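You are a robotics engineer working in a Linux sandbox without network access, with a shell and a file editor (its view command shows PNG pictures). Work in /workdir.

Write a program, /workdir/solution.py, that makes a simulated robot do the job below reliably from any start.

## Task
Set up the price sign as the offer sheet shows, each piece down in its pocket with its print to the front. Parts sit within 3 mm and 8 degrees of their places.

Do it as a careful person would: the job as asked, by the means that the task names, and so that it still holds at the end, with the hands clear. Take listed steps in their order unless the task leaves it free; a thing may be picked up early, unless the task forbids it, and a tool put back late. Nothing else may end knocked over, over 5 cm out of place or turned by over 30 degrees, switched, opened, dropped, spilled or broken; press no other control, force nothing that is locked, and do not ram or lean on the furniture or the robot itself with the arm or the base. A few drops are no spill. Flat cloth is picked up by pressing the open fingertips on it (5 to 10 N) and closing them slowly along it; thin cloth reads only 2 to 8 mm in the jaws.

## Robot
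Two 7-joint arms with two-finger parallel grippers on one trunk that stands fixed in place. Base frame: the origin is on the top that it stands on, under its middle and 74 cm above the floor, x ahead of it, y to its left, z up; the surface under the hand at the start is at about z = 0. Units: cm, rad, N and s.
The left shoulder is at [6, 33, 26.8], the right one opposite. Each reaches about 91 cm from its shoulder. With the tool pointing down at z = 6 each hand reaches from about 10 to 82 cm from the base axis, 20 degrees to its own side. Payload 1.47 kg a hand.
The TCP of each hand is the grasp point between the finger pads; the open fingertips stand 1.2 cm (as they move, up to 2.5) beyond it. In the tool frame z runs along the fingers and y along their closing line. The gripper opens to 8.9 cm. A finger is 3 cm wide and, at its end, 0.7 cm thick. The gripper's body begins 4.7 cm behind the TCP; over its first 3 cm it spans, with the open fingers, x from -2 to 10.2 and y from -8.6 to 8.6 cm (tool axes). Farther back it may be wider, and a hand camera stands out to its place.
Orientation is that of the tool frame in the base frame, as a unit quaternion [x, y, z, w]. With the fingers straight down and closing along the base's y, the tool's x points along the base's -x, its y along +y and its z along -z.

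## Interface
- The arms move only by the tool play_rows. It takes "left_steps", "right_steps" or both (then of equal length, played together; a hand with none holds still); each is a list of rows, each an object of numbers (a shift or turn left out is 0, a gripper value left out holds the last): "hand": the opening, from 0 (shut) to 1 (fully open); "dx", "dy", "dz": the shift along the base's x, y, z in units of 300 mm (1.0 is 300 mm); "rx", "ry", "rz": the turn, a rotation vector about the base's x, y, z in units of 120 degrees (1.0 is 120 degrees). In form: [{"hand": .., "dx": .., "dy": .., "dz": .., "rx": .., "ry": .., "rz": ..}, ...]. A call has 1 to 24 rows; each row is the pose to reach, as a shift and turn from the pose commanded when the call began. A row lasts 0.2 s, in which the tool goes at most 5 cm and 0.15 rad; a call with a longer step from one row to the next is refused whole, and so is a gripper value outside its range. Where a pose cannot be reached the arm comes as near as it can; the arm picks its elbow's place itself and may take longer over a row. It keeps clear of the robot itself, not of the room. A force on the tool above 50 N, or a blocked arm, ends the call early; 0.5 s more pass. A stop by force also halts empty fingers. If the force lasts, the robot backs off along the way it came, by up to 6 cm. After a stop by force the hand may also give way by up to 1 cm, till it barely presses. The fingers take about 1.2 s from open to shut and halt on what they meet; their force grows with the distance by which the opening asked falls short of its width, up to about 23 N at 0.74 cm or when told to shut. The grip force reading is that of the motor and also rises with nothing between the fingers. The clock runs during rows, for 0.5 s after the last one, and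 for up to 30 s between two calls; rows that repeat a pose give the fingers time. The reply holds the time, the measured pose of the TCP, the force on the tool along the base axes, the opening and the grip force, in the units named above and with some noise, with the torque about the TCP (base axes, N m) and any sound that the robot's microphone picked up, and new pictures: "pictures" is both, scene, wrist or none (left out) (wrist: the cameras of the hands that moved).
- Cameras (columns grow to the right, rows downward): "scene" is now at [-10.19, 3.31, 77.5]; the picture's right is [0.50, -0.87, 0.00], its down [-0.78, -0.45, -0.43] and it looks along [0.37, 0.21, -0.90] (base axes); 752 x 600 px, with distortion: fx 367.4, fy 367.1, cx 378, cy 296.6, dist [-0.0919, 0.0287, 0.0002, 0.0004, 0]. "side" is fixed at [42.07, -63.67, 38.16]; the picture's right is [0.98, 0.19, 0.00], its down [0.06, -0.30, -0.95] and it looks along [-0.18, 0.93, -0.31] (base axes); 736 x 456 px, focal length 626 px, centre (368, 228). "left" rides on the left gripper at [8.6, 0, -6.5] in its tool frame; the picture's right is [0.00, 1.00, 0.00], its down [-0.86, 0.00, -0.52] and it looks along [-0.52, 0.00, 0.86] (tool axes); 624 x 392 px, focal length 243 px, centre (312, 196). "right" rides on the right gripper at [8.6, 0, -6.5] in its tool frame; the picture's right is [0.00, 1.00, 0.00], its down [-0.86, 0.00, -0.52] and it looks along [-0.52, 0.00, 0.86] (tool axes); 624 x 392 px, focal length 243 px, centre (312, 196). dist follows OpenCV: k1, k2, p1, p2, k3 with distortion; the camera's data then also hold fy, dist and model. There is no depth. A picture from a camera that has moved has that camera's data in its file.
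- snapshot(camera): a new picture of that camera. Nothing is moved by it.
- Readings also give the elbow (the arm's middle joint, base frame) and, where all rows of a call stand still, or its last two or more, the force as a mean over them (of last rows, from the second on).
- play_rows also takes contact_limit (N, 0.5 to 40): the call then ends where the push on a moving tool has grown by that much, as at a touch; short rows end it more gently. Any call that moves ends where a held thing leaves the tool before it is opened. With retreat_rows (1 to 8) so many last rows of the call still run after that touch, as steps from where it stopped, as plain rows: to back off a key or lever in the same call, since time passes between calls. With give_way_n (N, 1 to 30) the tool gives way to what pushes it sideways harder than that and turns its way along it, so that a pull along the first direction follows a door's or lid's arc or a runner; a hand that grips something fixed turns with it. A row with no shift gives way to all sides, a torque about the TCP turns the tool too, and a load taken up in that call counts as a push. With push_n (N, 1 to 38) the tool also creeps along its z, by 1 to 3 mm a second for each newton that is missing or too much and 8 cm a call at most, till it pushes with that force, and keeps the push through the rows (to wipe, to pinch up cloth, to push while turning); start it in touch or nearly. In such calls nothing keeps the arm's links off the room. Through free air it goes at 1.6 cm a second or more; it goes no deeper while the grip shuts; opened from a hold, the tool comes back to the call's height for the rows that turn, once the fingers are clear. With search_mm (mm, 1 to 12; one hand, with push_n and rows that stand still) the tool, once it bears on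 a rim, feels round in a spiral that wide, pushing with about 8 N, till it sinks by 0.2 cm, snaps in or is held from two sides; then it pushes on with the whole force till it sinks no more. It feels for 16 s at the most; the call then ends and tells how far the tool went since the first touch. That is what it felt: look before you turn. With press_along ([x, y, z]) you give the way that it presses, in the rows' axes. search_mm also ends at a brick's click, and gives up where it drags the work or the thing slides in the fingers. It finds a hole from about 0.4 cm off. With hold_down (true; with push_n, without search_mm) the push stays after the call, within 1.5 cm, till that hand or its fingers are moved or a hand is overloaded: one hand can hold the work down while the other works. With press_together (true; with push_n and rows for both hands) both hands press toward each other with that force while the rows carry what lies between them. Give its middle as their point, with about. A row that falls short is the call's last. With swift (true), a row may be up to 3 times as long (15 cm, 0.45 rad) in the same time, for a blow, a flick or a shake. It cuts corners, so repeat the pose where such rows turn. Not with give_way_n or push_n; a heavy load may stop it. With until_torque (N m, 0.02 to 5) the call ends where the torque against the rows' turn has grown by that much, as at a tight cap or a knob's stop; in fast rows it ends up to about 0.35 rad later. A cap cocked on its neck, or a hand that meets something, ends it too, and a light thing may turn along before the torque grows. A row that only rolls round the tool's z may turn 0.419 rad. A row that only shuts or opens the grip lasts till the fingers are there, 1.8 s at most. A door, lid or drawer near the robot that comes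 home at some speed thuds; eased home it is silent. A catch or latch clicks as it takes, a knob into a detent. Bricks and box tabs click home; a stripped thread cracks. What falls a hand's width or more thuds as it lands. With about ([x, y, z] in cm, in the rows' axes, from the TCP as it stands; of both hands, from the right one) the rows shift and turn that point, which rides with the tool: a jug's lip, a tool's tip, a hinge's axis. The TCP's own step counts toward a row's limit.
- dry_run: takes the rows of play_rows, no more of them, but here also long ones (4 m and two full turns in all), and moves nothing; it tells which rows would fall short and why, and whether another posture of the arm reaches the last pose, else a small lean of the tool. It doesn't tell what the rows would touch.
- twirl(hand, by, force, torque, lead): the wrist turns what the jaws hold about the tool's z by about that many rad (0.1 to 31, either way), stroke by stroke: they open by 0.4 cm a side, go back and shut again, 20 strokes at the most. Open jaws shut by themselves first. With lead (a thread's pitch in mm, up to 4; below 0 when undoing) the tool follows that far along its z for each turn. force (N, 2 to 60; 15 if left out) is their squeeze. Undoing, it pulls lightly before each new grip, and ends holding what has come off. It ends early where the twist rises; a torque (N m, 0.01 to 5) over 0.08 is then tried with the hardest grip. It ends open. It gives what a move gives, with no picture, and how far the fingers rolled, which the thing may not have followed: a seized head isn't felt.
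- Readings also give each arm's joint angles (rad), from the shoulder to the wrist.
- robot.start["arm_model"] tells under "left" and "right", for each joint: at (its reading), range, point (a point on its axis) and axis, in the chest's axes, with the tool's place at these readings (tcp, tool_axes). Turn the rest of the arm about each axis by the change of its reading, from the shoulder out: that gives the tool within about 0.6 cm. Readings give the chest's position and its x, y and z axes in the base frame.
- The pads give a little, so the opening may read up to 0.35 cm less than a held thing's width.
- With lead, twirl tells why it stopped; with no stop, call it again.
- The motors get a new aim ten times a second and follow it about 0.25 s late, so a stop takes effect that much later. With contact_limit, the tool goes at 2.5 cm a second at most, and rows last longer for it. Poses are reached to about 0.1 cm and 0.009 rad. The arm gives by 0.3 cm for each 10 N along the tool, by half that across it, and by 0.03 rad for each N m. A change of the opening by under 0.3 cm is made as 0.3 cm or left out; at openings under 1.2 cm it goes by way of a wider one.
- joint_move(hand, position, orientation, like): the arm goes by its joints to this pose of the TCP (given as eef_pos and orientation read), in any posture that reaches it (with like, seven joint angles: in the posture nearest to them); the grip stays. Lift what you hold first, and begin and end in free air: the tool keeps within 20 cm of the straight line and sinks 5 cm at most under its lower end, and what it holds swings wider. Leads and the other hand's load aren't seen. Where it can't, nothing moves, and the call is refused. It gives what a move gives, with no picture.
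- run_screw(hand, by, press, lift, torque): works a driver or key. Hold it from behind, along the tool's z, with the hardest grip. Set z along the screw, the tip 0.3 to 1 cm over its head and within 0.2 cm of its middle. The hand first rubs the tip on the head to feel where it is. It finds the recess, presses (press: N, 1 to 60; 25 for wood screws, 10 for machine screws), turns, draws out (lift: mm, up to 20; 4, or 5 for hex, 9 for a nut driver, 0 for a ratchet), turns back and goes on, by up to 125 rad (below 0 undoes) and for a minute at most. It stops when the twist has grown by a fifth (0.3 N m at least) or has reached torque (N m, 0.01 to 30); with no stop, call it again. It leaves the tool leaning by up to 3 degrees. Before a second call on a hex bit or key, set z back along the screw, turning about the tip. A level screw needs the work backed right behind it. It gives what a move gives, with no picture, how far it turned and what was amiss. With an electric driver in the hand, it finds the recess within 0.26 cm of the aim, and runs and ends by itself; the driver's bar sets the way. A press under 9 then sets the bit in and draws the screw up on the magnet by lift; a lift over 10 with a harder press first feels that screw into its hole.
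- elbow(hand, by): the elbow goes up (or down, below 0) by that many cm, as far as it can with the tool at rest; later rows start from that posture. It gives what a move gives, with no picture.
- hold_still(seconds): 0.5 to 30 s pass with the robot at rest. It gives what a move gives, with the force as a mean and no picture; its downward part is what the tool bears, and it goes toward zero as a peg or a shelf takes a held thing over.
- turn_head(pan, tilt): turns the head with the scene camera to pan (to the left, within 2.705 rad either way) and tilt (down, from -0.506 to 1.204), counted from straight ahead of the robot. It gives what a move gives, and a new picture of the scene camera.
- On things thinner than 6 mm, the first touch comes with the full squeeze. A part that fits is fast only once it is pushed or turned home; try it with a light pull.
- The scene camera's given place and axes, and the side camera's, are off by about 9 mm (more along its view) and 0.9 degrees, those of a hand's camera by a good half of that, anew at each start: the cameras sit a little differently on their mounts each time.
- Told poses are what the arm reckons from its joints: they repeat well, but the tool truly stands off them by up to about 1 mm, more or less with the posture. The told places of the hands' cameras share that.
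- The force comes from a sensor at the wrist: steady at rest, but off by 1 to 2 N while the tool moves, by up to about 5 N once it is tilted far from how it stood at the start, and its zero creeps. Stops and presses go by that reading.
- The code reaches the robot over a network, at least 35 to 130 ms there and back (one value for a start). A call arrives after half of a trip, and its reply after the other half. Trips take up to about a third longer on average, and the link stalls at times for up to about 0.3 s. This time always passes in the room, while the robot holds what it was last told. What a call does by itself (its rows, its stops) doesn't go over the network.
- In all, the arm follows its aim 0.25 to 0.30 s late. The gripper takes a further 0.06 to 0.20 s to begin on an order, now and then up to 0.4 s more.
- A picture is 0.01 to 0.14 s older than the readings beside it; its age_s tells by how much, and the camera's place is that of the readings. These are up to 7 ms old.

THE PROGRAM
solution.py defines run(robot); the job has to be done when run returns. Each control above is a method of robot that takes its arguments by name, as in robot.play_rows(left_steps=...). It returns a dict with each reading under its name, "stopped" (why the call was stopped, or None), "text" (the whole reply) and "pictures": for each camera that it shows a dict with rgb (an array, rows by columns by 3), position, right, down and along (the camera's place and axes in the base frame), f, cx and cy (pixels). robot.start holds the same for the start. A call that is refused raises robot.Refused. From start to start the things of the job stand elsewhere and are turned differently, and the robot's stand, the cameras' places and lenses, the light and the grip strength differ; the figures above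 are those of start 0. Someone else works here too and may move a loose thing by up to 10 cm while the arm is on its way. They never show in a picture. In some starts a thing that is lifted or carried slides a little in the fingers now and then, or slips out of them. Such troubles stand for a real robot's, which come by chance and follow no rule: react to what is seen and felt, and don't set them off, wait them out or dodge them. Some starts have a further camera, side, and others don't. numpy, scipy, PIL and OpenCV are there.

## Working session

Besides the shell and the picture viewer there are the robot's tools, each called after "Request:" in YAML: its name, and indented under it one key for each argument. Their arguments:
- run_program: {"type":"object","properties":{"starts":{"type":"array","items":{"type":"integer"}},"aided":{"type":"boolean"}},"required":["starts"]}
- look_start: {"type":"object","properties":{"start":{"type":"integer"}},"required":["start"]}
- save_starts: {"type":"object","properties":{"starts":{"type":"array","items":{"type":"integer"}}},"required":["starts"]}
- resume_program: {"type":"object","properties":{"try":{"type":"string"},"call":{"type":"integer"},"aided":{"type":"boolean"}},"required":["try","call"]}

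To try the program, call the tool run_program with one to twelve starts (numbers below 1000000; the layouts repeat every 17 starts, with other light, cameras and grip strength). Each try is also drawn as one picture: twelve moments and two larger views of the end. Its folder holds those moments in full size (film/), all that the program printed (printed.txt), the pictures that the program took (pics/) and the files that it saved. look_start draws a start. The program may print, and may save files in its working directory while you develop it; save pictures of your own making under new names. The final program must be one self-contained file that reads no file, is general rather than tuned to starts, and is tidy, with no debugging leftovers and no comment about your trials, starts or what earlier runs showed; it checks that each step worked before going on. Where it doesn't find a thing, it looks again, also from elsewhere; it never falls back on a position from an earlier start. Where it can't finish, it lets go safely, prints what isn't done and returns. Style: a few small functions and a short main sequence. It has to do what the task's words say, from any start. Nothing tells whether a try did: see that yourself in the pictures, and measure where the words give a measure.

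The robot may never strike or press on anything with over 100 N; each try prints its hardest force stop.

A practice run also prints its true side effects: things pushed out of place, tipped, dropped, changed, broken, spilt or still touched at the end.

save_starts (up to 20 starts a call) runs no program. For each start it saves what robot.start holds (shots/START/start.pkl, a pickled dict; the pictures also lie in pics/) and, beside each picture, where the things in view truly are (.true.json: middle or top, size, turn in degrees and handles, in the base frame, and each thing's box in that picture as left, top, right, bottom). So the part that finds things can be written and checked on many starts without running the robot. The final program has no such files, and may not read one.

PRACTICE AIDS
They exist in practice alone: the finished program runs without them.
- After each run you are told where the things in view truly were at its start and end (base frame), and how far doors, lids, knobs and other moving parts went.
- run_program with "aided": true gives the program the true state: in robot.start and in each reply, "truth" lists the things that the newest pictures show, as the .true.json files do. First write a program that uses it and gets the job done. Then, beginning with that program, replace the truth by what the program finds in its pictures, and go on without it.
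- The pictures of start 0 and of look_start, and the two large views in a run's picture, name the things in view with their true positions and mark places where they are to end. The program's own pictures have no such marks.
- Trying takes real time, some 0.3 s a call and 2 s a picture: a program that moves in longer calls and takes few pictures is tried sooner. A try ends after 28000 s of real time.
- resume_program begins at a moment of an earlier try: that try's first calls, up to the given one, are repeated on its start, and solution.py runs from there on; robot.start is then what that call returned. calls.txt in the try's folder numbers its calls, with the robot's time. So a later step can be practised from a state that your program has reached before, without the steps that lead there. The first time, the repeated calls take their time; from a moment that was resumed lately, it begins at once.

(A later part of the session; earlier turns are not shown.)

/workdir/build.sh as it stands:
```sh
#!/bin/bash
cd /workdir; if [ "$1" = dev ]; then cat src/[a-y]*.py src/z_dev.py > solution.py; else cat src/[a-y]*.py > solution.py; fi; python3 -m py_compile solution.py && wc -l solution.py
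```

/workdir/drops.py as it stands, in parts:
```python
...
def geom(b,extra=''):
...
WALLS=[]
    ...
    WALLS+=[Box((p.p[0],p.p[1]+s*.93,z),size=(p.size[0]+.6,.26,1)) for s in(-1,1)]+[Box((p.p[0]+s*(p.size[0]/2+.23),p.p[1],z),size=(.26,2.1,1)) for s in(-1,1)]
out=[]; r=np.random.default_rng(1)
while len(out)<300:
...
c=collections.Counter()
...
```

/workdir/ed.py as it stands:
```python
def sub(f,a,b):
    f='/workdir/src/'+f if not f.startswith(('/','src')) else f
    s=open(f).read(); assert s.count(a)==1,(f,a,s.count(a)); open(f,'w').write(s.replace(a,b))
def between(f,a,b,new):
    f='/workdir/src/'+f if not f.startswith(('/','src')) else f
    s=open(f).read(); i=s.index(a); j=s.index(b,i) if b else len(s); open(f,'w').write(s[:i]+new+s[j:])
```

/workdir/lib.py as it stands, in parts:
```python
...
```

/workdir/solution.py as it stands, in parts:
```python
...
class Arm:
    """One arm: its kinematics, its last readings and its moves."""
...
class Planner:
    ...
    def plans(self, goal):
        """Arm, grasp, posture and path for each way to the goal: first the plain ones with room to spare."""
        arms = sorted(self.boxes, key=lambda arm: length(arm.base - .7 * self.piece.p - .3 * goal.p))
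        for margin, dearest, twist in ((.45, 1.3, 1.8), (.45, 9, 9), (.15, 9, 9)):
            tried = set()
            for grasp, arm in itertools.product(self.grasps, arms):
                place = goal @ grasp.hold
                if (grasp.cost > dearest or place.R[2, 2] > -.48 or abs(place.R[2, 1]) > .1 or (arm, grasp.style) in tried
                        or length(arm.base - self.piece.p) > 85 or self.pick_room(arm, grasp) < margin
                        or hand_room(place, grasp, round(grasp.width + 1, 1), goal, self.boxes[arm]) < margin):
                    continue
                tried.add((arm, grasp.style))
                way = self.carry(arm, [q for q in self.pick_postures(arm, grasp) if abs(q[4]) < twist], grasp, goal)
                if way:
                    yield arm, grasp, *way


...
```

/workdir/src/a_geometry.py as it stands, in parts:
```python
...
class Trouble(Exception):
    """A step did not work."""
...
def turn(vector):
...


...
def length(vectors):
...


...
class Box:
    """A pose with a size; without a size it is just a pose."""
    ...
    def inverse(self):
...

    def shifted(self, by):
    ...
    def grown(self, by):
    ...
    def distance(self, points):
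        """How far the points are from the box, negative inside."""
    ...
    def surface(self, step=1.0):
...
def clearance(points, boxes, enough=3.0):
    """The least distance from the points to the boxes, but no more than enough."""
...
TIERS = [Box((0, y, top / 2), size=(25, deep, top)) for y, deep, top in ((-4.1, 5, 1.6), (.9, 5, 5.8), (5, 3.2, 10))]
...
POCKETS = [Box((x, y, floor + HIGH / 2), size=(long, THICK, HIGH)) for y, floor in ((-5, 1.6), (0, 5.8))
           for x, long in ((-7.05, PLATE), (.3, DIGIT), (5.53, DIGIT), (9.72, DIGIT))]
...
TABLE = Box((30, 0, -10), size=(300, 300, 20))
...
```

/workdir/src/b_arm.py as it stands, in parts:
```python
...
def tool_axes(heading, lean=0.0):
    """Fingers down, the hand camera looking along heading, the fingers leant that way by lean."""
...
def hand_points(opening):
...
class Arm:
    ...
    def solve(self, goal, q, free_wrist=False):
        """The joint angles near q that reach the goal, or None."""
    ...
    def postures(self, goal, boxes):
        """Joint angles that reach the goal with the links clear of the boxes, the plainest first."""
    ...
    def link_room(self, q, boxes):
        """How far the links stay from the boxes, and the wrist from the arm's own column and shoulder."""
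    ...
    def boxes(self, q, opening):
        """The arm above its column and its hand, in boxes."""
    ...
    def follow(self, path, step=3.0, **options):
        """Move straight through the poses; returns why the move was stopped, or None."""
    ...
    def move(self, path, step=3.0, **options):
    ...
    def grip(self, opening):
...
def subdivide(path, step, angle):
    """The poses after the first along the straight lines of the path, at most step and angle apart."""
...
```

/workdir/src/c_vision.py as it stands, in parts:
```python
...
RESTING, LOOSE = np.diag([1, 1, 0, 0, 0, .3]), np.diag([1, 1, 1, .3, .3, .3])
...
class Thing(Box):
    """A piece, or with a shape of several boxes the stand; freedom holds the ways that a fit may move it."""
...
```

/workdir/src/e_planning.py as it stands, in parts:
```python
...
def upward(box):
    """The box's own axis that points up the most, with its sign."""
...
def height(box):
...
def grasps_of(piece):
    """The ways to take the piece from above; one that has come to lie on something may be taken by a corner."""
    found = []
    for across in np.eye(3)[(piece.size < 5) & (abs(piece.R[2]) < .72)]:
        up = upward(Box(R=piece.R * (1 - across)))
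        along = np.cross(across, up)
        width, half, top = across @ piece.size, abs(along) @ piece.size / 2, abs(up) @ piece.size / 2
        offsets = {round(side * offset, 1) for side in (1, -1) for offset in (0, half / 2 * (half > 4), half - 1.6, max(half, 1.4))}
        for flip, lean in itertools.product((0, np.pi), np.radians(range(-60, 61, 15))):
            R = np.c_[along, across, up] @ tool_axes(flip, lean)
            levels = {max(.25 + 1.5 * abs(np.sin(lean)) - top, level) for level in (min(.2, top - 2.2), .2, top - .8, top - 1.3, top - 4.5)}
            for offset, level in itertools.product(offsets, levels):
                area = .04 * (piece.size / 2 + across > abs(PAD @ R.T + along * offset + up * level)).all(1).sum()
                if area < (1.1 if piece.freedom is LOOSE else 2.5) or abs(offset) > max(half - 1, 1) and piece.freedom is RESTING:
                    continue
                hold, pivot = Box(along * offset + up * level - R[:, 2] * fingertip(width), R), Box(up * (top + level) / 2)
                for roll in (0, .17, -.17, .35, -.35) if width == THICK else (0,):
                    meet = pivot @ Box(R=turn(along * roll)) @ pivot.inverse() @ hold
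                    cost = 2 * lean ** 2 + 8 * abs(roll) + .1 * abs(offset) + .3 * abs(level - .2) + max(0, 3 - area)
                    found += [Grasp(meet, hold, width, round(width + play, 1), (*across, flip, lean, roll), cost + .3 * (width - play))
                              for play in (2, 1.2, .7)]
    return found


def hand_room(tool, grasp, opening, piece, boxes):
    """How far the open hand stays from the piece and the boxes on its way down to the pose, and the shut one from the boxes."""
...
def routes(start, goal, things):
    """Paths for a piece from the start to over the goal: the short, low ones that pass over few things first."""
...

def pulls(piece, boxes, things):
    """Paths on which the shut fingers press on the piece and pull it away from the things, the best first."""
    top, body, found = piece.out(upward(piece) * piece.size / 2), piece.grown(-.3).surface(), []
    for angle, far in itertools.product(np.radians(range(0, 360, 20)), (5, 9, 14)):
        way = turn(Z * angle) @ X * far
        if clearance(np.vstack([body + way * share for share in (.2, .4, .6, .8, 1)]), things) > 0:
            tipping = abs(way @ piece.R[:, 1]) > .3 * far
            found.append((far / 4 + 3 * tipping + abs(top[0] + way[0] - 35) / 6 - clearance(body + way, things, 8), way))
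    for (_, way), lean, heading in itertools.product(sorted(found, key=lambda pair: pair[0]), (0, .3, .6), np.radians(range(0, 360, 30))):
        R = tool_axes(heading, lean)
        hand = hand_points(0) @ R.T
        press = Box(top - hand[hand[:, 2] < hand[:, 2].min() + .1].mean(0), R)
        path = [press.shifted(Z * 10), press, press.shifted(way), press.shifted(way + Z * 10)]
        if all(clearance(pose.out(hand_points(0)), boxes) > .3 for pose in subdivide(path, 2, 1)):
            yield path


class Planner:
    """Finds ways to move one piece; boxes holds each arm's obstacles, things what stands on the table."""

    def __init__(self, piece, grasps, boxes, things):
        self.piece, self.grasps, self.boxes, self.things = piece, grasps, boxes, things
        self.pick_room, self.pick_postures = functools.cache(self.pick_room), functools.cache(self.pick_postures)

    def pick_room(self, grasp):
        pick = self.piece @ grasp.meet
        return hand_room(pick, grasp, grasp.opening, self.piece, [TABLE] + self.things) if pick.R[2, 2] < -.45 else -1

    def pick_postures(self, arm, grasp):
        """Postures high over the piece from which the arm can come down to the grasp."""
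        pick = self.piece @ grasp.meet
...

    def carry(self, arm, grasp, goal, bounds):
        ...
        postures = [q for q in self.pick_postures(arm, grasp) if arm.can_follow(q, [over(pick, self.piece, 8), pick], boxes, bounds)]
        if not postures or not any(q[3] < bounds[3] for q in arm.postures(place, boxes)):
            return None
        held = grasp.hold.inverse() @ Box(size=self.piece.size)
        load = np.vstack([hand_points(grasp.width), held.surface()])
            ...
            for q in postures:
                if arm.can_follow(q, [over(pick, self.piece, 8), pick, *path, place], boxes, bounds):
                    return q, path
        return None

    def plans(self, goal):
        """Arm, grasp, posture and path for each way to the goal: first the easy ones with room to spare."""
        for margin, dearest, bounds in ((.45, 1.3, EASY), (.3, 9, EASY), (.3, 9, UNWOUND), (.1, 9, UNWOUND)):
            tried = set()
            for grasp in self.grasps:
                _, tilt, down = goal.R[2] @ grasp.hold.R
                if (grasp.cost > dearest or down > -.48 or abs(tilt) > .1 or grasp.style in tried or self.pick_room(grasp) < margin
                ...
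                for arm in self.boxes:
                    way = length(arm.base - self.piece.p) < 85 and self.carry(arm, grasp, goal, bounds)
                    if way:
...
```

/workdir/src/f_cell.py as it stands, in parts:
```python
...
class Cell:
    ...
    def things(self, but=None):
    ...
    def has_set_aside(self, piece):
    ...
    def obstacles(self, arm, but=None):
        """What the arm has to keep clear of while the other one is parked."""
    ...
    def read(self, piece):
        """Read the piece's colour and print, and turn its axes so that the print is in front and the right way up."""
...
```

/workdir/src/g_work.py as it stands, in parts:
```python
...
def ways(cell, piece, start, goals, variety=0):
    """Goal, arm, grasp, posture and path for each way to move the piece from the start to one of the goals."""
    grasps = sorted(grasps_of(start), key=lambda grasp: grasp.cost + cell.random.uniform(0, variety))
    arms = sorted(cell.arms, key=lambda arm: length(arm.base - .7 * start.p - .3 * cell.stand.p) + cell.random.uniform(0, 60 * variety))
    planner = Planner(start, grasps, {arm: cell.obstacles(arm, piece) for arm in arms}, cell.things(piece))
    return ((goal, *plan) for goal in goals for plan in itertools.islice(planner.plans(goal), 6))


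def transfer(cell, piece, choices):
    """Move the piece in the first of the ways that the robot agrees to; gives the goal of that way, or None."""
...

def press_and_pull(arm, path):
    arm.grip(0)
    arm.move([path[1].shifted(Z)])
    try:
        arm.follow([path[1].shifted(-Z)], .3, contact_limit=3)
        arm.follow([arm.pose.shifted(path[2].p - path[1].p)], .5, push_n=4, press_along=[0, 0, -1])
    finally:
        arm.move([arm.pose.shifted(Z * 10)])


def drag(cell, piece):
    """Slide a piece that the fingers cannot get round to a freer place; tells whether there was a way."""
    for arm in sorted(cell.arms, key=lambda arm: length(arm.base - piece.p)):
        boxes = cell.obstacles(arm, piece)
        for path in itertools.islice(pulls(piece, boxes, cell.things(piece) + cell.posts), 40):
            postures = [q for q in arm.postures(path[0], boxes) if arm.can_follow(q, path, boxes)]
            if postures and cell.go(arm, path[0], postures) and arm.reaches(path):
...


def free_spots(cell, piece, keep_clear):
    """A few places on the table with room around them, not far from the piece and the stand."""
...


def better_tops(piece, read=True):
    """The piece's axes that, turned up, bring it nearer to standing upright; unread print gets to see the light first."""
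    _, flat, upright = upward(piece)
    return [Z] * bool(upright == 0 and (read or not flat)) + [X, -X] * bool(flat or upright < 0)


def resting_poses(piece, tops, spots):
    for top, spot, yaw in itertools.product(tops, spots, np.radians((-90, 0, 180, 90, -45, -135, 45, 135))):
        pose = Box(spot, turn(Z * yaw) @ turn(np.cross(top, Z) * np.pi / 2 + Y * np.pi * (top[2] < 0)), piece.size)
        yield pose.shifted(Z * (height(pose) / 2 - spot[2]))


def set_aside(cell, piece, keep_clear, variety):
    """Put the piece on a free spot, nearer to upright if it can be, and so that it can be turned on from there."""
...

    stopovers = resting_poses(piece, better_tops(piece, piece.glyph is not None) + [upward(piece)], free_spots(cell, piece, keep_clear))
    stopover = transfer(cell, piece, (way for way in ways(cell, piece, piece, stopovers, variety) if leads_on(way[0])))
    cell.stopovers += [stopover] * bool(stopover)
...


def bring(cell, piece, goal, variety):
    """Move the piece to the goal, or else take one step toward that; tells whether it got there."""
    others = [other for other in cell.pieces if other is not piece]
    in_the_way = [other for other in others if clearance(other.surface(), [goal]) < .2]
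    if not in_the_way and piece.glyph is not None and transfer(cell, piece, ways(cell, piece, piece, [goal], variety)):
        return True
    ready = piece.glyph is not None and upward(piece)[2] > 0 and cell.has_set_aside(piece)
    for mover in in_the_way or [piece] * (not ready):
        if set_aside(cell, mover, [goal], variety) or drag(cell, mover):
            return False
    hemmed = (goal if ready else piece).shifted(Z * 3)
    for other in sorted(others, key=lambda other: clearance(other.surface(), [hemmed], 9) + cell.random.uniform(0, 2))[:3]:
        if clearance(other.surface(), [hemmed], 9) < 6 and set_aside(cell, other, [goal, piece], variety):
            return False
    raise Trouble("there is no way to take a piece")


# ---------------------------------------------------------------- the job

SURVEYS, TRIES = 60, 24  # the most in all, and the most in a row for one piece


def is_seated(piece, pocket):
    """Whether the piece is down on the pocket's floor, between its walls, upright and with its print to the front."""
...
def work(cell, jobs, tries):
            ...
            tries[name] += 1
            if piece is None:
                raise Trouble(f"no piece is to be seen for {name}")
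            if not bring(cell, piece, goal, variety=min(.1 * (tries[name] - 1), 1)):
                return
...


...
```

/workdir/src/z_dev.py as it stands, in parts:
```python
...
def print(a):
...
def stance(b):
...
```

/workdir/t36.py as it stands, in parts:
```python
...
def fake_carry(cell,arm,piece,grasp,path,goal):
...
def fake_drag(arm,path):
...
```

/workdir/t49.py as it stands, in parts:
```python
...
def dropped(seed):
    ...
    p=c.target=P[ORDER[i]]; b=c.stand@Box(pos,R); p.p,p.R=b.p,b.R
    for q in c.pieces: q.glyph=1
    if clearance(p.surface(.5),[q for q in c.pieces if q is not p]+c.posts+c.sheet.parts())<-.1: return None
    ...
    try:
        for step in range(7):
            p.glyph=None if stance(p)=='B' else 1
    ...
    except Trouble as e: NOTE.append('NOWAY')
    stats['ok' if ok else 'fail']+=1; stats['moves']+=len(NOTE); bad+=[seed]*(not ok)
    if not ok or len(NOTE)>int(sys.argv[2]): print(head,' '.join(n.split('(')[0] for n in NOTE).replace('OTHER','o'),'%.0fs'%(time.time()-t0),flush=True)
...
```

```bash
cd /workdir && python3 - <<'E'
from ed import *
between('e_planning.py','class Planner:','    def pick_room(','''class Planner:
    """Finds ways to move a piece of the cell on from a start; with variety it departs from its usual order."""

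    def __init__(self, cell, piece, start, variety):
        noise = functools.partial(cell.random.uniform, 0)
        arms = sorted(cell.arms, key=lambda arm: length(arm.base - .7 * start.p - .3 * cell.stand.p) + noise(60 * variety))
        self.boxes = {arm: cell.obstacles(arm, piece) for arm in arms if length(arm.base - start.p) < 85}
        self.piece, self.grasps = start, sorted(grasps_of(start), key=lambda grasp: grasp.cost + noise(variety))
        self.things, self.around = cell.things(piece), [TABLE] + cell.posts + cell.things(piece)
        self.pick_room, self.pick_postures = functools.cache(self.pick_room), functools.cache(self.pick_postures)

''')
s=open('src/e_planning.py').read().replace('[TABLE] + self.things)','self.around)').replace('way = length(arm.base - self.piece.p) < 85 and self.carry','way = self.carry'); open('src/e_planning.py','w').write(s)
between('g_work.py','''    grasps = sorted(grasps_of(start)''','''    return ((goal, *plan)''','''    planner = Planner(cell, piece, start, variety)
''')
between('e_planning.py','def pulls(','    for (_, way), lean','''def pulls(piece, axes, boxes, things):
    """Paths on which the shut fingers press on the piece and pull it away from the things, the best first."""
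    top, body, found = piece.out(upward(piece) * piece.size / 2), piece.grown(-.2).surface(.7), []
    for angle, far in itertools.product(np.radians(range(0, 360, 15)), (5, 9, 14, 20)):
        way = turn(Z * angle) @ axes[:, 0] * far
        if all(clearance(body + way * step / far, things) > 0 for step in range(1, far + 1)):
            tipping = abs(way @ piece.R[:, 1]) > .3 * far
            room = np.min([box.distance(body + way) for box in things], 0)
            found.append((far / 4 + 3 * tipping + abs(top[0] + way[0] - 35) / 6 - min(room.min(), 8) - 2 * min(room.max(), 4), way))
''')
between('g_work.py','def press_and_pull(','def drag(','''def press_and_pull(arm, path):
    """Pull in short steps, and no farther than until the fingers sink off the piece or it catches on something."""
    arm.grip(0)
    arm.move([path[1].shifted(Z)])
    try:
        arm.follow([path[1].shifted(-Z)], .3, contact_limit=3)
        touch = arm.pose
        for pose in subdivide(path[1:3], 2, 1):
            arm.follow([pose.shifted(Z * (arm.pose.p - pose.p))], .5, push_n=3, press_along=[0, 0, -1])
            if arm.pose.p[2] < touch.p[2] - .6 or length(arm.read("force")[:2]) > 6:
                break
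    finally:
        arm.move([arm.pose.shifted(Z * 10)])


''')
sub('g_work.py','pulls(piece, boxes, cell.things(piece) + cell.posts)','pulls(piece, cell.stand.R, boxes, cell.things(piece) + cell.posts)')
sub('g_work.py','pose = Box(spot, turn(Z * yaw)','pose = Thing(spot, turn(Z * yaw)')
between('g_work.py','def bring(','# -----','''def bring(cell, piece, goal, variety):
    """Move the piece to the goal, or else take one step toward that; tells whether it got there."""
    others = [other for other in cell.pieces if other is not piece]
    in_the_way = [other for other in others if clearance(other.surface(), [goal]) < .2]
    fit_to_go = piece.glyph is not None and piece.freedom is RESTING and not in_the_way
    if fit_to_go and transfer(cell, piece, ways(cell, piece, piece, [goal], variety)):
        return True
    ready = fit_to_go and upward(piece)[2] > 0 and cell.has_set_aside(piece)
    mover, hemmed = (in_the_way + [piece])[0], (goal if ready else (in_the_way + [piece])[0]).shifted(Z * 3)
    if not ready and (set_aside(cell, mover, [goal], variety) or mover.freedom is RESTING and drag(cell, mover)):
        return False
    gaps = {other: clearance(other.surface(), [hemmed], 9) for other in others if other is not mover}
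    for other in sorted(gaps, key=lambda other: gaps[other] + cell.random.uniform(0, 4 * variety))[:3]:
        if gaps[other] < 3 + 6 * variety and set_aside(cell, other, [goal, piece], variety):
            return False
    if ready or not drag(cell, mover):
        raise Trouble("there is no way to take a piece")
    return False


''')
sub('g_work.py','''            if piece is None:
                raise''','''            if piece is None:
                cell.pieces = [other for other in cell.pieces if any(is_seated(other, cell.stand @ pocket) for pocket in POCKETS)]
                raise''')
E
python3 - <<'E'
s=open('/workdir/drops.py').read()
i=s.index('out=[]; r=')
s=s[:i]+'''def fall(b,fixed,v=np.zeros(6),mu=.6):
    q=Rotation.from_matrix(b.R).as_quat()[[3,0,1,2]]
    xml='<mujoco><option timestep="0.0005" cone="elliptic"/><default><geom friction="%.2f .005 .0001" solref=".004 .6"/></default><worldbody><geom type="plane" size="1 1 .1"/>%s<body><freejoint/>%s</body></worldbody></mujoco>'%(mu,''.join(map(geom,fixed)),geom(Box(size=b.size),'density="700"'))
    m=mujoco.MjModel.from_xml_string(xml); D=mujoco.MjData(m); D.qpos[:]=np.r_[b.p/100,q]; D.qvel[:]=v
    mujoco.mj_step(m,D,3000); return D.qpos[:3]*100,Rotation.from_quat(D.qpos[[4,5,6,3]]).as_matrix()
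'''
open('/workdir/fall.py','w').write(s)
s=open('/workdir/t49.py').read()
s=s.replace("DROPS=","from fall import fall,WALLS\ndef flat(p): return RESTING if abs(p.p[2]-height(p)/2)<.1 and abs(p.R[2]).max()>.99 else LOOSE\ndef fake_drag(arm,path):\n    c=CELL_[0]; p=min(c.pieces,key=lambda p:length(p.p[:2]-path[1].p[:2])); way=path[2].p-path[1].p; NOTE.append('drag%.0f'%length(way))\n    p.p,p.R=fall(p.shifted(way+Z*.05),[c.stand@b for b in TIERS+WALLS]+[q for q in c.pieces if q is not p]); p.freedom=flat(p)\ndef fc(cell,arm,piece,*a): fake_carry(cell,arm,piece,*a); piece.freedom=flat(piece)\nG.update(press_and_pull=fake_drag,carry=fc)\nDROPS=")
s=s.replace("    for q in c.pieces: q.glyph=1","    for q in c.pieces: q.glyph=1; q.freedom=flat(q)").replace("range(7)","range(9)")
open('/workdir/t49.py','w').write(s)
E
export OMP_NUM_THREADS=1; (timeout 570 python3 t49.py 'range(0,70)' 3 > /tmp/a.txt 2>&1 &) ; timeout 570 python3 t49.py 'range(70,140)' 3 > /tmp/b.txt 2>&1; sleep 5; cat /tmp/a.txt /tmp/b.txt
```

```text
16 #2 E [ 1.4 -8.8  1.7] [0.8 0.6 0. ]: oU>U oU>U E>E E>P 33s
24 #8 B [-4.9 -3.8  6.9] [0.  0.8 0.6]: oU>U oU>U oU>U oU>U oU>U oU>U oU>U drag5 B>E 55s
82 #2 E [-2.1 -2.4  3.2] [1. 0. 0.]: oU>U oU>U E>E E>P 21s
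83 #6 E [ 5.3 -2.9  3.2] [1. 0. 0.]: oU>U oU>U oU>U E>E E>U U>P 33s
87 #4 U [-5.5 -2.7  4.7] [0.  0.3 1. ]: oU>U oU>U drag14 drag5 oU>U oU>U oU>U drag5 drag5 133s
```

```bash
cd /workdir && export OMP_NUM_THREADS=1; cat /tmp/a.txt /tmp/b.txt | tail -3; pkill -f t49.py; timeout 300 python3 -m cProfile -s cumtime t49.py 'range(0,12)' 0 2>&1 | cut -c1-150 | grep -v "^$" | head -44 | grep -v "importlib\|<module>\|builtins.exec"
```

```text
82 #2 E [-2.1 -2.4  3.2] [1. 0. 0.]: oU>U oU>U E>E E>P 21s
83 #6 E [ 5.3 -2.9  3.2] [1. 0. 0.]: oU>U oU>U oU>U E>E E>U U>P 33s
87 #4 U [-5.5 -2.7  4.7] [0.  0.3 1. ]: oU>U oU>U drag14 drag5 oU>U oU>U oU>U drag5 drag5 133s
0 #4 U [-6.6  0.   8.7] [0.1 0.  1. ]: U>U U>P 1s
3 #8 E [-1.3  8.5  8. ] [0.9 0.5 0.1]: E>U U>P 1s
8 #4 U [-7.4  5.4 13.4] [0. 0. 1.]: U>U U>P 1s
10 #1 U [-7.  -0.4  9.2] [0. 0. 1.]: U>U U>P 0s
{'ok': 4, 'moves': 8} []
         2287077 function calls (2269080 primitive calls) in 2.797 seconds
   Ordered by: cumulative time
   ncalls  tottime  percall  cumtime  percall filename:lineno(function)
        8    0.000    0.000    2.186    0.273 <string>:1241(bring)
        4    0.000    0.000    1.218    0.304 <string>:1228(set_aside)
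        8    0.000    0.000    1.165    0.146 <string>:1154(ways)
        8    0.001    0.000    1.165    0.146 <string>:895(__init__)
        8    0.273    0.034    1.035    0.129 <string>:815(grasps_of)
        8    0.000    0.000    1.001    0.125 <string>:1160(transfer)
       16    0.000    0.000    0.999    0.062 <string>:1157(<genexpr>)
       16    0.017    0.001    0.998    0.062 <string>:930(plans)
        9    0.000    0.000    0.816    0.091 <string>:914(carry)
        8    0.000    0.000    0.548    0.068 <string>:1236(<genexpr>)
     1533    0.111    0.000    0.502    0.000 <string>:84(clearance)
       51    0.002    0.000    0.399    0.008 <string>:327(can_follow)
    50334    0.080    0.000    0.382    0.000 <string>:51(__matmul__)
   516/86    0.001    0.000    0.371    0.004 {built-in method builtins.__import__}
       18    0.000    0.000    0.336    0.019 <string>:923(<genexpr>)
     5902    0.038    0.000    0.315    0.000 <string>:73(distance)
    28/25    0.000    0.000    0.296    0.012 __init__.py:71(import_module)
59056/57057    0.008    0.000    0.287    0.000 {built-in method builtins.hasattr}
      6/3    0.000    0.000    0.279    0.093 __init__.py:129(__getattr__)
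    42498    0.270    0.000    0.270    0.000 {method 'reduce' of 'numpy.ufunc' objects}
      372    0.034    0.000    0.262    0.001 <string>:201(solve)
```

```bash
cd /workdir && export OMP_NUM_THREADS=1; python3 - <<'E'
s=open('/workdir/t49.py').read()
s=s.replace("    try:\n        for step","    signal.alarm(150)\n    try:\n        for step").replace("    stats['ok' if","    except TimeoutError: NOTE.append('TIME '+' '.join(f.name for f in traceback.extract_tb(sys.exc_info()[2])[1:6]))\n    signal.alarm(0); stats['ok' if").replace("DROPS=","import signal,traceback\ndef boom(*a): raise TimeoutError\nsignal.signal(signal.SIGALRM,boom)\nDROPS=")
open('/workdir/t49.py','w').write(s)
E
(timeout 1500 python3 t49.py 'range(25,150)' 4 > /tmp/a.txt 2>&1 &) ; timeout 1500 python3 t49.py 'range(150,300)' 4 > /tmp/b.txt 2>&1; while pgrep -f t49.py >/dev/null; do sleep 3; done; cat /tmp/a.txt /tmp/b.txt
```

```text
Still running in the background as job /tmp/bash_jobs.1000/49feb96ef979 (pid 5485).
```

```bash
cd /workdir; pgrep -f t49.py; cat /tmp/a.txt /tmp/b.txt
```

```text
29 #0 B [-9.8 -9.8  1.9] [0.  0.8 0.6]: drag14 drag5 drag5 TIME bring set_aside transfer <genexpr> <genexpr> 150s
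30 #8 D [ 4.4 -2.7  4. ] [0. 0. 1.]: oU>U oU>U oU>U oU>U oU>U oU>U drag5 D>E E>P 130s
37 #0 B [-13.6  -7.2   2.1] [0.  0.7 0.7]: drag9 drag20 drag5 drag5 drag5 drag5 drag5 drag5 drag5 147s
41 #6 B [10.1  0.1  7.5] [0. 1. 0.]: drag14 drag5 drag5 TIME bring set_aside transfer <genexpr> <genexpr> 150s
58 #4 U [ 2.  -2.6  4. ] [0. 0. 1.]: oU>U oU>U oU>U oU>U drag20 U>P 55s
83 #6 E [ 5.3 -2.9  3.2] [1. 0. 0.]: oU>U oU>U oU>U E>E E>U U>P 36s
87 #4 U [-5.5 -2.7  4.7] [0.  0.3 1. ]: oU>U oU>U drag14 drag5 oU>U oU>U oU>U drag5 TIME bring set_aside transfer <genexpr> <genexpr> 150s
107 #1 B [ 0.9 -7.8  2.2] [0.1 0.8 0.6]: oU>U TIME bring set_aside transfer <genexpr> <genexpr> 150s
168 #8 B [ 3.6 -9.3  1.5] [0.  0.9 0.4]: oU>U TIME bring set_aside transfer <genexpr> <genexpr> 150s
179 #4 B [-6.8 -3.8  7. ] [0.  1.  0.2]: drag5 drag5 drag5 drag5 drag5 drag5 drag5 drag5 TIME bring set_aside transfer <genexpr> <genexpr> 150s
180 #6 U [ 5.  -2.7  4. ] [0. 0. 1.]: oU>U oU>U oU>U U>U U>P 24s
196 #2 B [ 1.1 -3.7  6.9] [0.  0.9 0.4]: drag5 oU>U TIME bring set_aside transfer <genexpr> <genexpr> 150s
197 #8 U [-3.9  9.4  2.4] [0.  0.6 0.8]: NOWAY 18s
198 #8 B [ 7.1 -9.4  1.5] [0.  0.9 0.4]: TIME bring set_aside transfer <genexpr> <genexpr> 150s
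212 #4 U [-6.8  1.4  8.7] [0.1 0.6 0.8]: NOWAY 6s
213 #7 B [14.7  7.6  1.9] [0.  0.8 0.6]: drag9 drag5 drag5 TIME bring set_aside transfer <genexpr> <genexpr> 150s
219 #2 B [ 5.6 -8.1  2. ] [0.  0.8 0.6]: oU>U oU>U TIME bring set_aside transfer <genexpr> <genexpr> 150s
228 #4 F [-6.8 -8.7  1.9] [0.  0.8 0.5]: oU>U oU>U oU>U drag9 TIME bring set_aside transfer <genexpr> <genexpr> 150s
```

```bash
cd /workdir && export OMP_NUM_THREADS=1; python3 - <<'E'
from ed import *
sub('e_planning.py','if area < (1.1 if piece.freedom is LOOSE else 2.5) or','if area < 1.1 or')
E
sed -i 's/\[1:6\]/[1:9]/' t49.py
(timeout 570 python3 t49.py '[29,37,41,87,107,168,179]' 4 > /tmp/a.txt 2>&1 &) ; timeout 570 python3 t49.py '[196,197,198,212,213,219,228]' 4 > /tmp/b.txt 2>&1; while pgrep -f t49.py >/dev/null; do sleep 3; done; cat /tmp/a.txt /tmp/b.txt
```

```text
41 #6 B [10.1  0.1  7.5] [0. 1. 0.]: B>B B>B B>B B>B B>E E>P 9s
87 #4 U [-5.5 -2.7  4.7] [0.  0.3 1. ]: oU>U oU>U drag14 drag5 F>F F>E E>P 51s
107 #1 B [ 0.9 -7.8  2.2] [0.1 0.8 0.6]: B>B B>B B>B B>B B>B B>B B>B B>B B>B 8s
{'ok': 6, 'moves': 34, 'fail': 1} [107]
197 #8 U [-3.9  9.4  2.4] [0.  0.6 0.8]: NOWAY 17s
198 #8 B [ 7.1 -9.4  1.5] [0.  0.9 0.4]: TIME bring set_aside transfer <genexpr> <genexpr> plans carry <genexpr> 150s
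212 #4 U [-6.8  1.4  8.7] [0.1 0.6 0.8]: NOWAY 5s
{'ok': 4, 'moves': 17, 'fail': 3} [197, 198, 212]
```

```bash
cd /workdir && export OMP_NUM_THREADS=1; python3 - <<'E'
from ed import *
sub('e_planning.py','if area < 1.1 or','if area < .9 or')
E
cat > t50.py <<'E'
from t49 import *
c,p,goal,i=dropped(int(sys.argv[1])); p.glyph=None
pl=Planner(c,p,p,0); ok=[g for g in pl.grasps if pl.pick_room(g)>.1]; print(len(pl.grasps),len(ok),sorted({tuple(np.round(g.style,1).tolist()) for g in ok})[:12])
_c=Planner.carry; n=[0]
def cc(s,arm,g,goal,b):
    t=time.time(); r=_c(s,arm,g,goal,b); n[0]+=1
    if time.time()-t>1: 
        held=g.hold.inverse()@Box(size=s.piece.size); load=np.vstack([hand_points(g.width),held.surface()]); rt=list(routes(s.piece@g.meet@held,goal,s.things))
        print(arm.name,np.round(g.style,1),stance(goal),goal.p,'%.1fs'%(time.time()-t),r is not None,np.array([max(clearance((q[k]@g.hold).out(load),s.boxes[arm]) for q in rt[::7]) for k in range(15)]).round(1),flush=True); n[0]+=100
    if n[0]>400: sys.exit()
    return r
Planner.carry=cc; print(set_aside(c,p,[goal],0),NOTE)
E
timeout 200 python3 t50.py 198
```

```text
474 58 [(0.0, 0.0, 1.0, 0.0, -0.3, 0.0), (0.0, 0.0, 1.0, 0.0, 0.0, 0.0), (0.0, 0.0, 1.0, 0.0, 0.3, 0.0), (0.0, 0.0, 1.0, 3.1, -0.3, 0.0), (0.0, 0.0, 1.0, 3.1, 0.0, 0.0), (0.0, 0.0, 1.0, 3.1, 0.3, 0.0)]
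right [0. 0. 1. 0. 0. 0.] B [44.  18.   0.7] 1.1s False [1.5 3.  3.  3.  3.  3.  3.  3.  3.  3.  3.  3.  3.  3.  3. ]
right [0. 0. 1. 0. 0. 0.] B [44.  18.   0.7] 1.1s False [1.6 3.  3.  3.  3.  3.  3.  3.  3.  3.  3.  3.  3.  3.  3. ]
```

```bash
cd /workdir && export OMP_NUM_THREADS=1; cat > t50.py <<'E'
from t49 import *
c,p,goal,i=dropped(int(sys.argv[1])); p.glyph=None; print(p.p,c.stand.p)
_c=Planner.carry; N=collections.Counter(); TT=collections.Counter()
def cc(s,arm,g,goal,b):
    t=time.time(); r=_c(s,arm,g,goal,b); k=(s.piece is p,arm.name,stance(goal),r is not None,len(s.pick_postures(arm,g))); N[k]+=1; TT[k]+=time.time()-t
    return r
Planner.carry=cc; signal.alarm(100)
try: print(set_aside(c,p,[goal],0),NOTE)
except TimeoutError: pass
for k in N: print(k,N[k],round(TT[k]))
print(free_spots(c,p,[goal]))
E
timeout 200 python3 t50.py 198
```

```text
[ 17.61 -21.76   1.55] [ 27.  -14.7   0. ]
(True, 'right', 'B', False, 2) 165 98
(True, 'left', 'B', False, 0) 205 0
(True, 'right', 'B', False, 0) 40 0
[array([44, 18,  0]), array([32, 30,  0]), array([44, 24,  0]), array([38, 24,  0]), array([44, 12,  0])]
```

```bash
cd /workdir && export OMP_NUM_THREADS=1; python3 - <<'E'
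from ed import *
between('g_work.py','def free_spots(','def better_tops(','''def free_spots(cell, piece, boxes):
    """A few places on the table away from the boxes, not far from the piece and the stand: roomy ones, then near ones."""
    spots = np.mgrid[20:51:6, -54:55:6, :1].reshape(3, -1).T
    reach, room = np.min([length(spots - arm.base) for arm in cell.arms], 0), np.min([box.distance(spots) for box in boxes], 0)
    usable = (reach > 25) & (room > 5) & (abs(spots - cell.table.p) < cell.table.size / 2 - 12)[:, 1]
    costs = length(spots - piece.p) + length(spots - cell.stand.p) / 2 + cell.random.uniform(0, 10, len(spots))
    roomy, near = (np.argsort((costs - weight * room.clip(None, 9 + piece.size[0] / 2))[usable]) for weight in (6, 1))
    return spots[usable][list(dict.fromkeys([*roomy[:2], *near[:2], *roomy[2:4]]))]


''')
sub('g_work.py','''    stopovers = resting_poses(piece, better_tops(piece, piece.glyph is not None) + [upward(piece)], free_spots(cell, piece, keep_clear))
''','''    boxes = cell.things(piece) + cell.posts + [box.grown(3) for box in keep_clear]
    poses = resting_poses(piece, better_tops(piece, piece.glyph is not None) + [upward(piece)], free_spots(cell, piece, boxes))
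    stopovers = (pose for pose in poses if clearance(pose.surface(), boxes) > 2.5)
''')
sub('e_planning.py','''            tried = set()
            for grasp in self.grasps:
''','''            tried = set()
            for grasp in self.grasps:
''')
sub('e_planning.py','''        if not postures or not any(q[3] < bounds[3] for q in arm.postures(place, boxes)):
            return None
''','''        if not postures or self.failures[arm, grasp.style] > 8 or not any(q[3] < bounds[3] for q in arm.postures(place, boxes)):
            return None
''')
sub('e_planning.py','''                    return q, path
        return None
''','''                    return q, path
        self.failures[arm, grasp.style] += 1
        return None
''')
sub('e_planning.py','''        self.pick_room, self.pick_postures =''','''        self.failures = collections.Counter()  # how often no path was found, for each arm and style of grasp
        self.pick_room, self.pick_postures =''')
sub('e_planning.py','top, body, found = piece.out(upward(piece) * piece.size / 2), piece.grown(-.2).surface(.7), []','top, body, found = piece.p + Z / (2 * abs(piece.R[2]) / piece.size).max(), piece.grown(-.2).surface(.7), []')
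sub('g_work.py','''    arm.move([path[1].shifted(Z)])
''','''    arm.move([path[1].shifted(Z * 3)])
''')
E
timeout 200 python3 t50.py 198;  timeout 300 python3 t49.py '[197,212,107,41]' 1
```

```text
[ 17.61 -21.76   1.55] [ 27.  -14.7   0. ]
False []
(True, 'right', 'B', False, 2) 298 31
(True, 'left', 'B', False, 0) 370 0
(True, 'right', 'B', False, 0) 76 0
(True, 'left', 'B', False, 2) 4 1
[[ 20 -12   0]
 [ 20   6   0]
 [ 26 -18   0]
 [ 20   0   0]
 [ 32 -42   0]]
197 #8 U [-3.9  9.4  2.4] [0.  0.6 0.8]: drag20 B>E E>P 8s
212 #4 U [-6.8  1.4  8.7] [0.1 0.6 0.8]: NOWAY 5s
107 #1 B [ 0.9 -7.8  2.2] [0.1 0.8 0.6]: B>B B>B B>B B>B B>B B>B B>B B>B B>E 7s
41 #6 B [10.1  0.1  7.5] [0. 1. 0.]: B>B B>B B>B B>B B>B B>B B>B B>B B>B 9s
{'ok': 1, 'moves': 22, 'fail': 3} [212, 107, 41]
```

```bash
cd /workdir && export OMP_NUM_THREADS=1; cat > t51.py <<'E'
from t49 import *
c,p,goal,i=dropped(41); p.glyph=None; CELL_[0]=c; bring(c,p,goal,0); print(NOTE,p.p,p.R,p.freedom.diagonal())
pl=Planner(c,p,p,0); ok=[g for g in pl.grasps if pl.pick_room(g)>.1]; print(len(pl.grasps),len(ok),sorted({tuple(np.round(g.style,1).tolist()) for g in ok if g.style[3]==0}))
for g in pl.grasps:
    if g.style[2] and g.style[3]==0 and g.style[4]>.4 and g.opening>6.5: print(np.round(g.style,2),g.hold.p,round(g.cost,1),round(pl.pick_room(g),2))
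for go in resting_poses(p,[X],[p.p]):
    print([ (round(hand_room(go@g.hold,g,5.8,go,pl.around),2),(go.R[2]@g.hold.R).round(2)) for g in ok if g.style[2] and abs(g.style[4])>.4 and (go.R[2]@g.hold.R)[2]<-.48 and g.opening>6.5]); break
E
timeout 200 python3 t51.py
```

```text
['B>B(r l0 r0)'] [ 38.  -24.    0.7] [[ 0.  0. -1.]
 [-1.  0. -0.]
 [ 0.  1.  0.]] [1.  1.  0.  0.  0.  0.3]
312 228 [(0.0, 0.0, 1.0, 0.0, -0.5, 0.0), (0.0, 0.0, 1.0, 0.0, -0.3, 0.0), (0.0, 0.0, 1.0, 0.0, 0.0, 0.0), (0.0, 0.0, 1.0, 0.0, 0.3, 0.0), (1.0, 0.0, 0.0, 0.0, -0.8, 0.0), (1.0, 0.0, 0.0, 0.0, -0.5, 0.0), (1.0, 0.0, 0.0, 0.0, -0.3, 0.0), (1.0, 0.0, 0.0, 0.0, 0.0, 0.0), (1.0, 0.0, 0.0, 0.0, 0.3, 0.0), (1.0, 0.0, 0.0, 0.0, 0.5, 0.0)]
[0.   0.   1.   0.   0.52 0.  ] [1.14 2.27 0.  ] 3.0 -1
[0.   0.   1.   0.   0.79 0.  ] [1.61 2.22 0.  ] 4.0 -1
[0.   0.   1.   0.   1.05 0.  ] [1.97 1.98 0.  ] 5.1 -1
[(-1, array([-0.87,  0.  , -0.5 ])), (-1, array([-0.71,  0.  , -0.71]))]
```

```bash
cd /workdir && export OMP_NUM_THREADS=1; cat > t51.py <<'E'
from t49 import *
c,p,goal,i=dropped(41); p.glyph=None; CELL_[0]=c; bring(c,p,goal,0)
pl=Planner(c,p,p,0)
for g in pl.grasps:
    if g.style[2] and abs(g.style[4])>.7 and g.opening>6.5:
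        pts=(p@g.meet).out(hand_points(g.opening)); d=[b.distance(pts).min() for b in pl.around]; print(np.round(g.style[3:5],2),round(pl.pick_room(g),2),np.argmin(d),round(min(d),2))
_c=Planner.carry; N=collections.Counter()
def cc(s,arm,g,goal,b):
    r=_c(s,arm,g,goal,b); N[(stance(s.piece),arm.name,stance(goal),r is not None,len(s.pick_postures(arm,g)))]+=1; return r
Planner.carry=cc; bring(c,p,goal,0); print(N,NOTE)
E
timeout 200 python3 t51.py
```

```text
[ 0.   -0.79] -1 22 -1.2
[0.   0.79] -1 29 -0.59
[ 3.14 -0.79] 0.35 0 0.53
[3.14 0.79] -1 22 -1.3
[ 0.   -1.05] -1 22 -1.36
[0.   1.05] -1 0 -3.68
[ 3.14 -1.05] -0.65 29 -0.65
[3.14 1.05] -1 0 -3.68
Counter({('B', 'right', 'U', False, 1): 3, ('B', 'left', 'U', False, 2): 2, ('B', 'right', 'B', True, 2): 1, ('B', 'left', 'U', False, 0): 1, ('B', 'right', 'U', True, 1): 1}) ['B>B(r l0 r0)', 'B>B(r l0 r0)']
```

```bash
cd /workdir && export OMP_NUM_THREADS=1; python3 - <<'E'
from ed import *
sub('e_planning.py','half / 2 * (half > 4)','half / 2 * (half > 1)')
sub('g_work.py','''    return [Z] * bool(upright == 0 and (read or not flat)) + [X, -X] * bool(flat or upright < 0)
''','''    if flat and not read:
        return [X, -X, Z, -Z]
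    return [Z] * bool(upright == 0) + [X, -X] * bool(flat or upright < 0)
''')
E
cat > t50.py <<'E'
from t49 import *
c,p,goal,i=dropped(int(sys.argv[1])); p.glyph=None; print(p.p,c.stand.p)
_f=Arm.can_follow; N=collections.Counter()
def cf(s,q,path,boxes,bounds=UNWOUND):
    r=_f(s,q,path,boxes,bounds)
    if len(path)>3 and not r:
        for k,pose in enumerate(subdivide(path,5,.25)):
            last,q=q,s.solve(pose,q)
            why='ik' if q is None else 'bound%d'%np.argmax(abs(q)-bounds) if np.any(abs(q)>bounds) else 'jump' if abs(q-last).max()>.8 else 'link' if s.link_room(q,boxes)<0 else ''
            if why: N[(s.name,why,tuple((pose.p/6).round()*6))]+=1; break
    return r
Arm.can_follow=cf; signal.alarm(100)
try: print(set_aside(c,p,[goal],0),NOTE)
except TimeoutError: pass
for k,n in N.most_common(8): print(k[:2],np.array(k[2]),n)
E
timeout 200 python3 t50.py 198;  timeout 300 python3 t49.py '[107,41]' 1
```

```text
[ 17.61 -21.76   1.55] [ 27.  -14.7   0. ]
False []
('right', 'ik') [42. 12. 18.] 109
('right', 'bound6') [ 18. -18.  12.] 108
('right', 'ik') [42. 18. 18.] 38
('right', 'ik') [48.  6. 18.] 29
('right', 'ik') [36. 18. 18.] 26
('right', 'bound6') [ 42. -12.  18.] 25
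('left', 'link') [ 18. -18.  18.] 24
('right', 'ik') [42.  6. 18.] 22
107 #1 B [ 0.9 -7.8  2.2] [0.1 0.8 0.6]: B>D D>E E>U U>P 42s
41 #6 B [10.1  0.1  7.5] [0. 1. 0.]: B>U U>P 1s
{'ok': 2, 'moves': 6} []
```

```bash
cd /workdir && export OMP_NUM_THREADS=1; sed -i 's/signal.alarm(150)/signal.alarm(400)/' t49.py; ( timeout 3000 python3 t49.py 'range(0,150)' 6 > /tmp/a.txt 2>&1; timeout 1500 python3 t16.py $(seq 0 16) > /tmp/c.txt 2>&1 ) & ( timeout 3000 python3 t49.py 'range(150,300)' 6 > /tmp/b.txt 2>&1; timeout 1500 python3 t36.py 'range(0,100)' 4 > /tmp/d.txt 2>&1 ) ; wait; cat /tmp/[abcd].txt | cut -c1-200
```

```text
Still running in the background as job /tmp/bash_jobs.1000/7ecebaf2af1d (pid 5968).
```

```bash
cd /workdir && for i in $(seq 110); do pgrep -f "t49.py|t16.py|t36.py" >/dev/null || break; sleep 5; done; pgrep -af "python3 t" | cut -c1-60 | grep -v bash; cat /tmp/[abcd].txt | cut -c1-200
```

```text
24 #8 B [-4.9 -3.8  6.9] [0.  0.8 0.6]: oU>U oU>U oU>U oU>U oU>U oU>U oU>U drag5 B>E 45s
30 #8 D [ 4.4 -2.7  4. ] [0. 0. 1.]: oU>U oU>U oU>U oU>U oU>U oU>U drag5 D>E E>P 166s
87 #4 U [-5.5 -2.7  4.7] [0.  0.3 1. ]: oU>U oU>U drag14 drag5 F>F F>E E>P 39s
123 #0 U [-7.5 -3.7  4.5] [0.1 0.7 0.8]: NOWAY 5s
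{'ok': 74, 'moves': 207, 'fail': 2} [24, 123]
198 #8 B [ 7.1 -9.4  1.5] [0.  0.9 0.4]: oU>U oU>U oU>U oU>U B>B B>E E>P 144s
212 #4 U [-6.8  1.4  8.7] [0.1 0.6 0.8]: NOWAY 5s
{'ok': 79, 'moves': 211, 'fail': 1} [212]
0 
1 
2 four  [ 20. -38.] r lean 0 roll 0 cost -0.2 q5 -3.0 z 12 37s
3 
4 
5 four  [43. -6.] r lean 0 roll 9 cost 1.5 q5 0.1 z 18 2s
6 offer [42. 12.] l lean 0 roll -9 cost 2.1 q5 0.1 z 9 1s
7 four  [  5. -18.] l lean -14 roll 9 cost 1.3 q5 -0.4 z 8 3s
8 
9 
10 
11 five  [  9. -51.] r lean 0 roll 0 cost -0.2 q5 2.9 z 12 29s | two b [  0. -23.] l lean 0 roll 20 cost 2.6 q5 -0.4 z 8 5s
12 
13 
14 
15 juice [-2. 13.] r lean 0 roll -20 cost 2.6 q5 0.5 z 12 4s
16 
{'ok': 100, 'moves': 200}
```

```bash
cd /workdir && python3 - <<'E'
from ed import *
between('e_planning.py','def pulls(','        R = tool_axes(heading, lean)','''def pulls(piece, axes, boxes, things):
    """Paths on which the shut fingers press on the piece and pull it away from the things, or at least upright."""
    body, middle = piece.grown(-.2).surface(.7), piece.p + Z / (2 * abs(piece.R[2]) / piece.size).max()
    crest = piece.R @ (upward(piece) * piece.size / 2)
    found = [(np.inf, piece.p + crest, crest * (-2, -2, 0))] * bool(length(crest[:2]) > .7)
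    for angle, far in itertools.product(np.radians(range(0, 360, 15)), (5, 9, 14, 20)):
        way = turn(Z * angle) @ axes[:, 0] * far
        if all(clearance(body + way * step / far, things) > 0 for step in range(1, far + 1)):
            room = np.min([box.distance(body + way) for box in things], 0)
            tipping, gain = abs(way @ piece.R[:, 1]) > .3 * far, min(room.min(), 8) + 2 * min(room.max(), 4)
            found.append((far / 4 + 3 * tipping + abs(middle[0] + way[0] - 35) / 6 - gain, middle, way))
    for (_, top, way), lean, heading in itertools.product(
            sorted(found, key=lambda pull: pull[0]), (0, .3, .6), np.radians(range(0, 360, 30))):
''')
E
OMP_NUM_THREADS=1 timeout 300 python3 t49.py '[123,212]' 0; sed -i 's/^DROP=.*/DROP=.3; SURVEYS=24/' src/z_dev.py; ./build.sh dev
```

```text
123 #0 U [-7.5 -3.7  4.5] [0.1 0.7 0.8]: drag3 B>E E>P 8s
212 #4 U [-6.8  1.4  8.7] [0.1 0.6 0.8]: drag3 oU>U oU>U U>U U>P 27s
{'ok': 2, 'moves': 8} []
1398 solution.py
```

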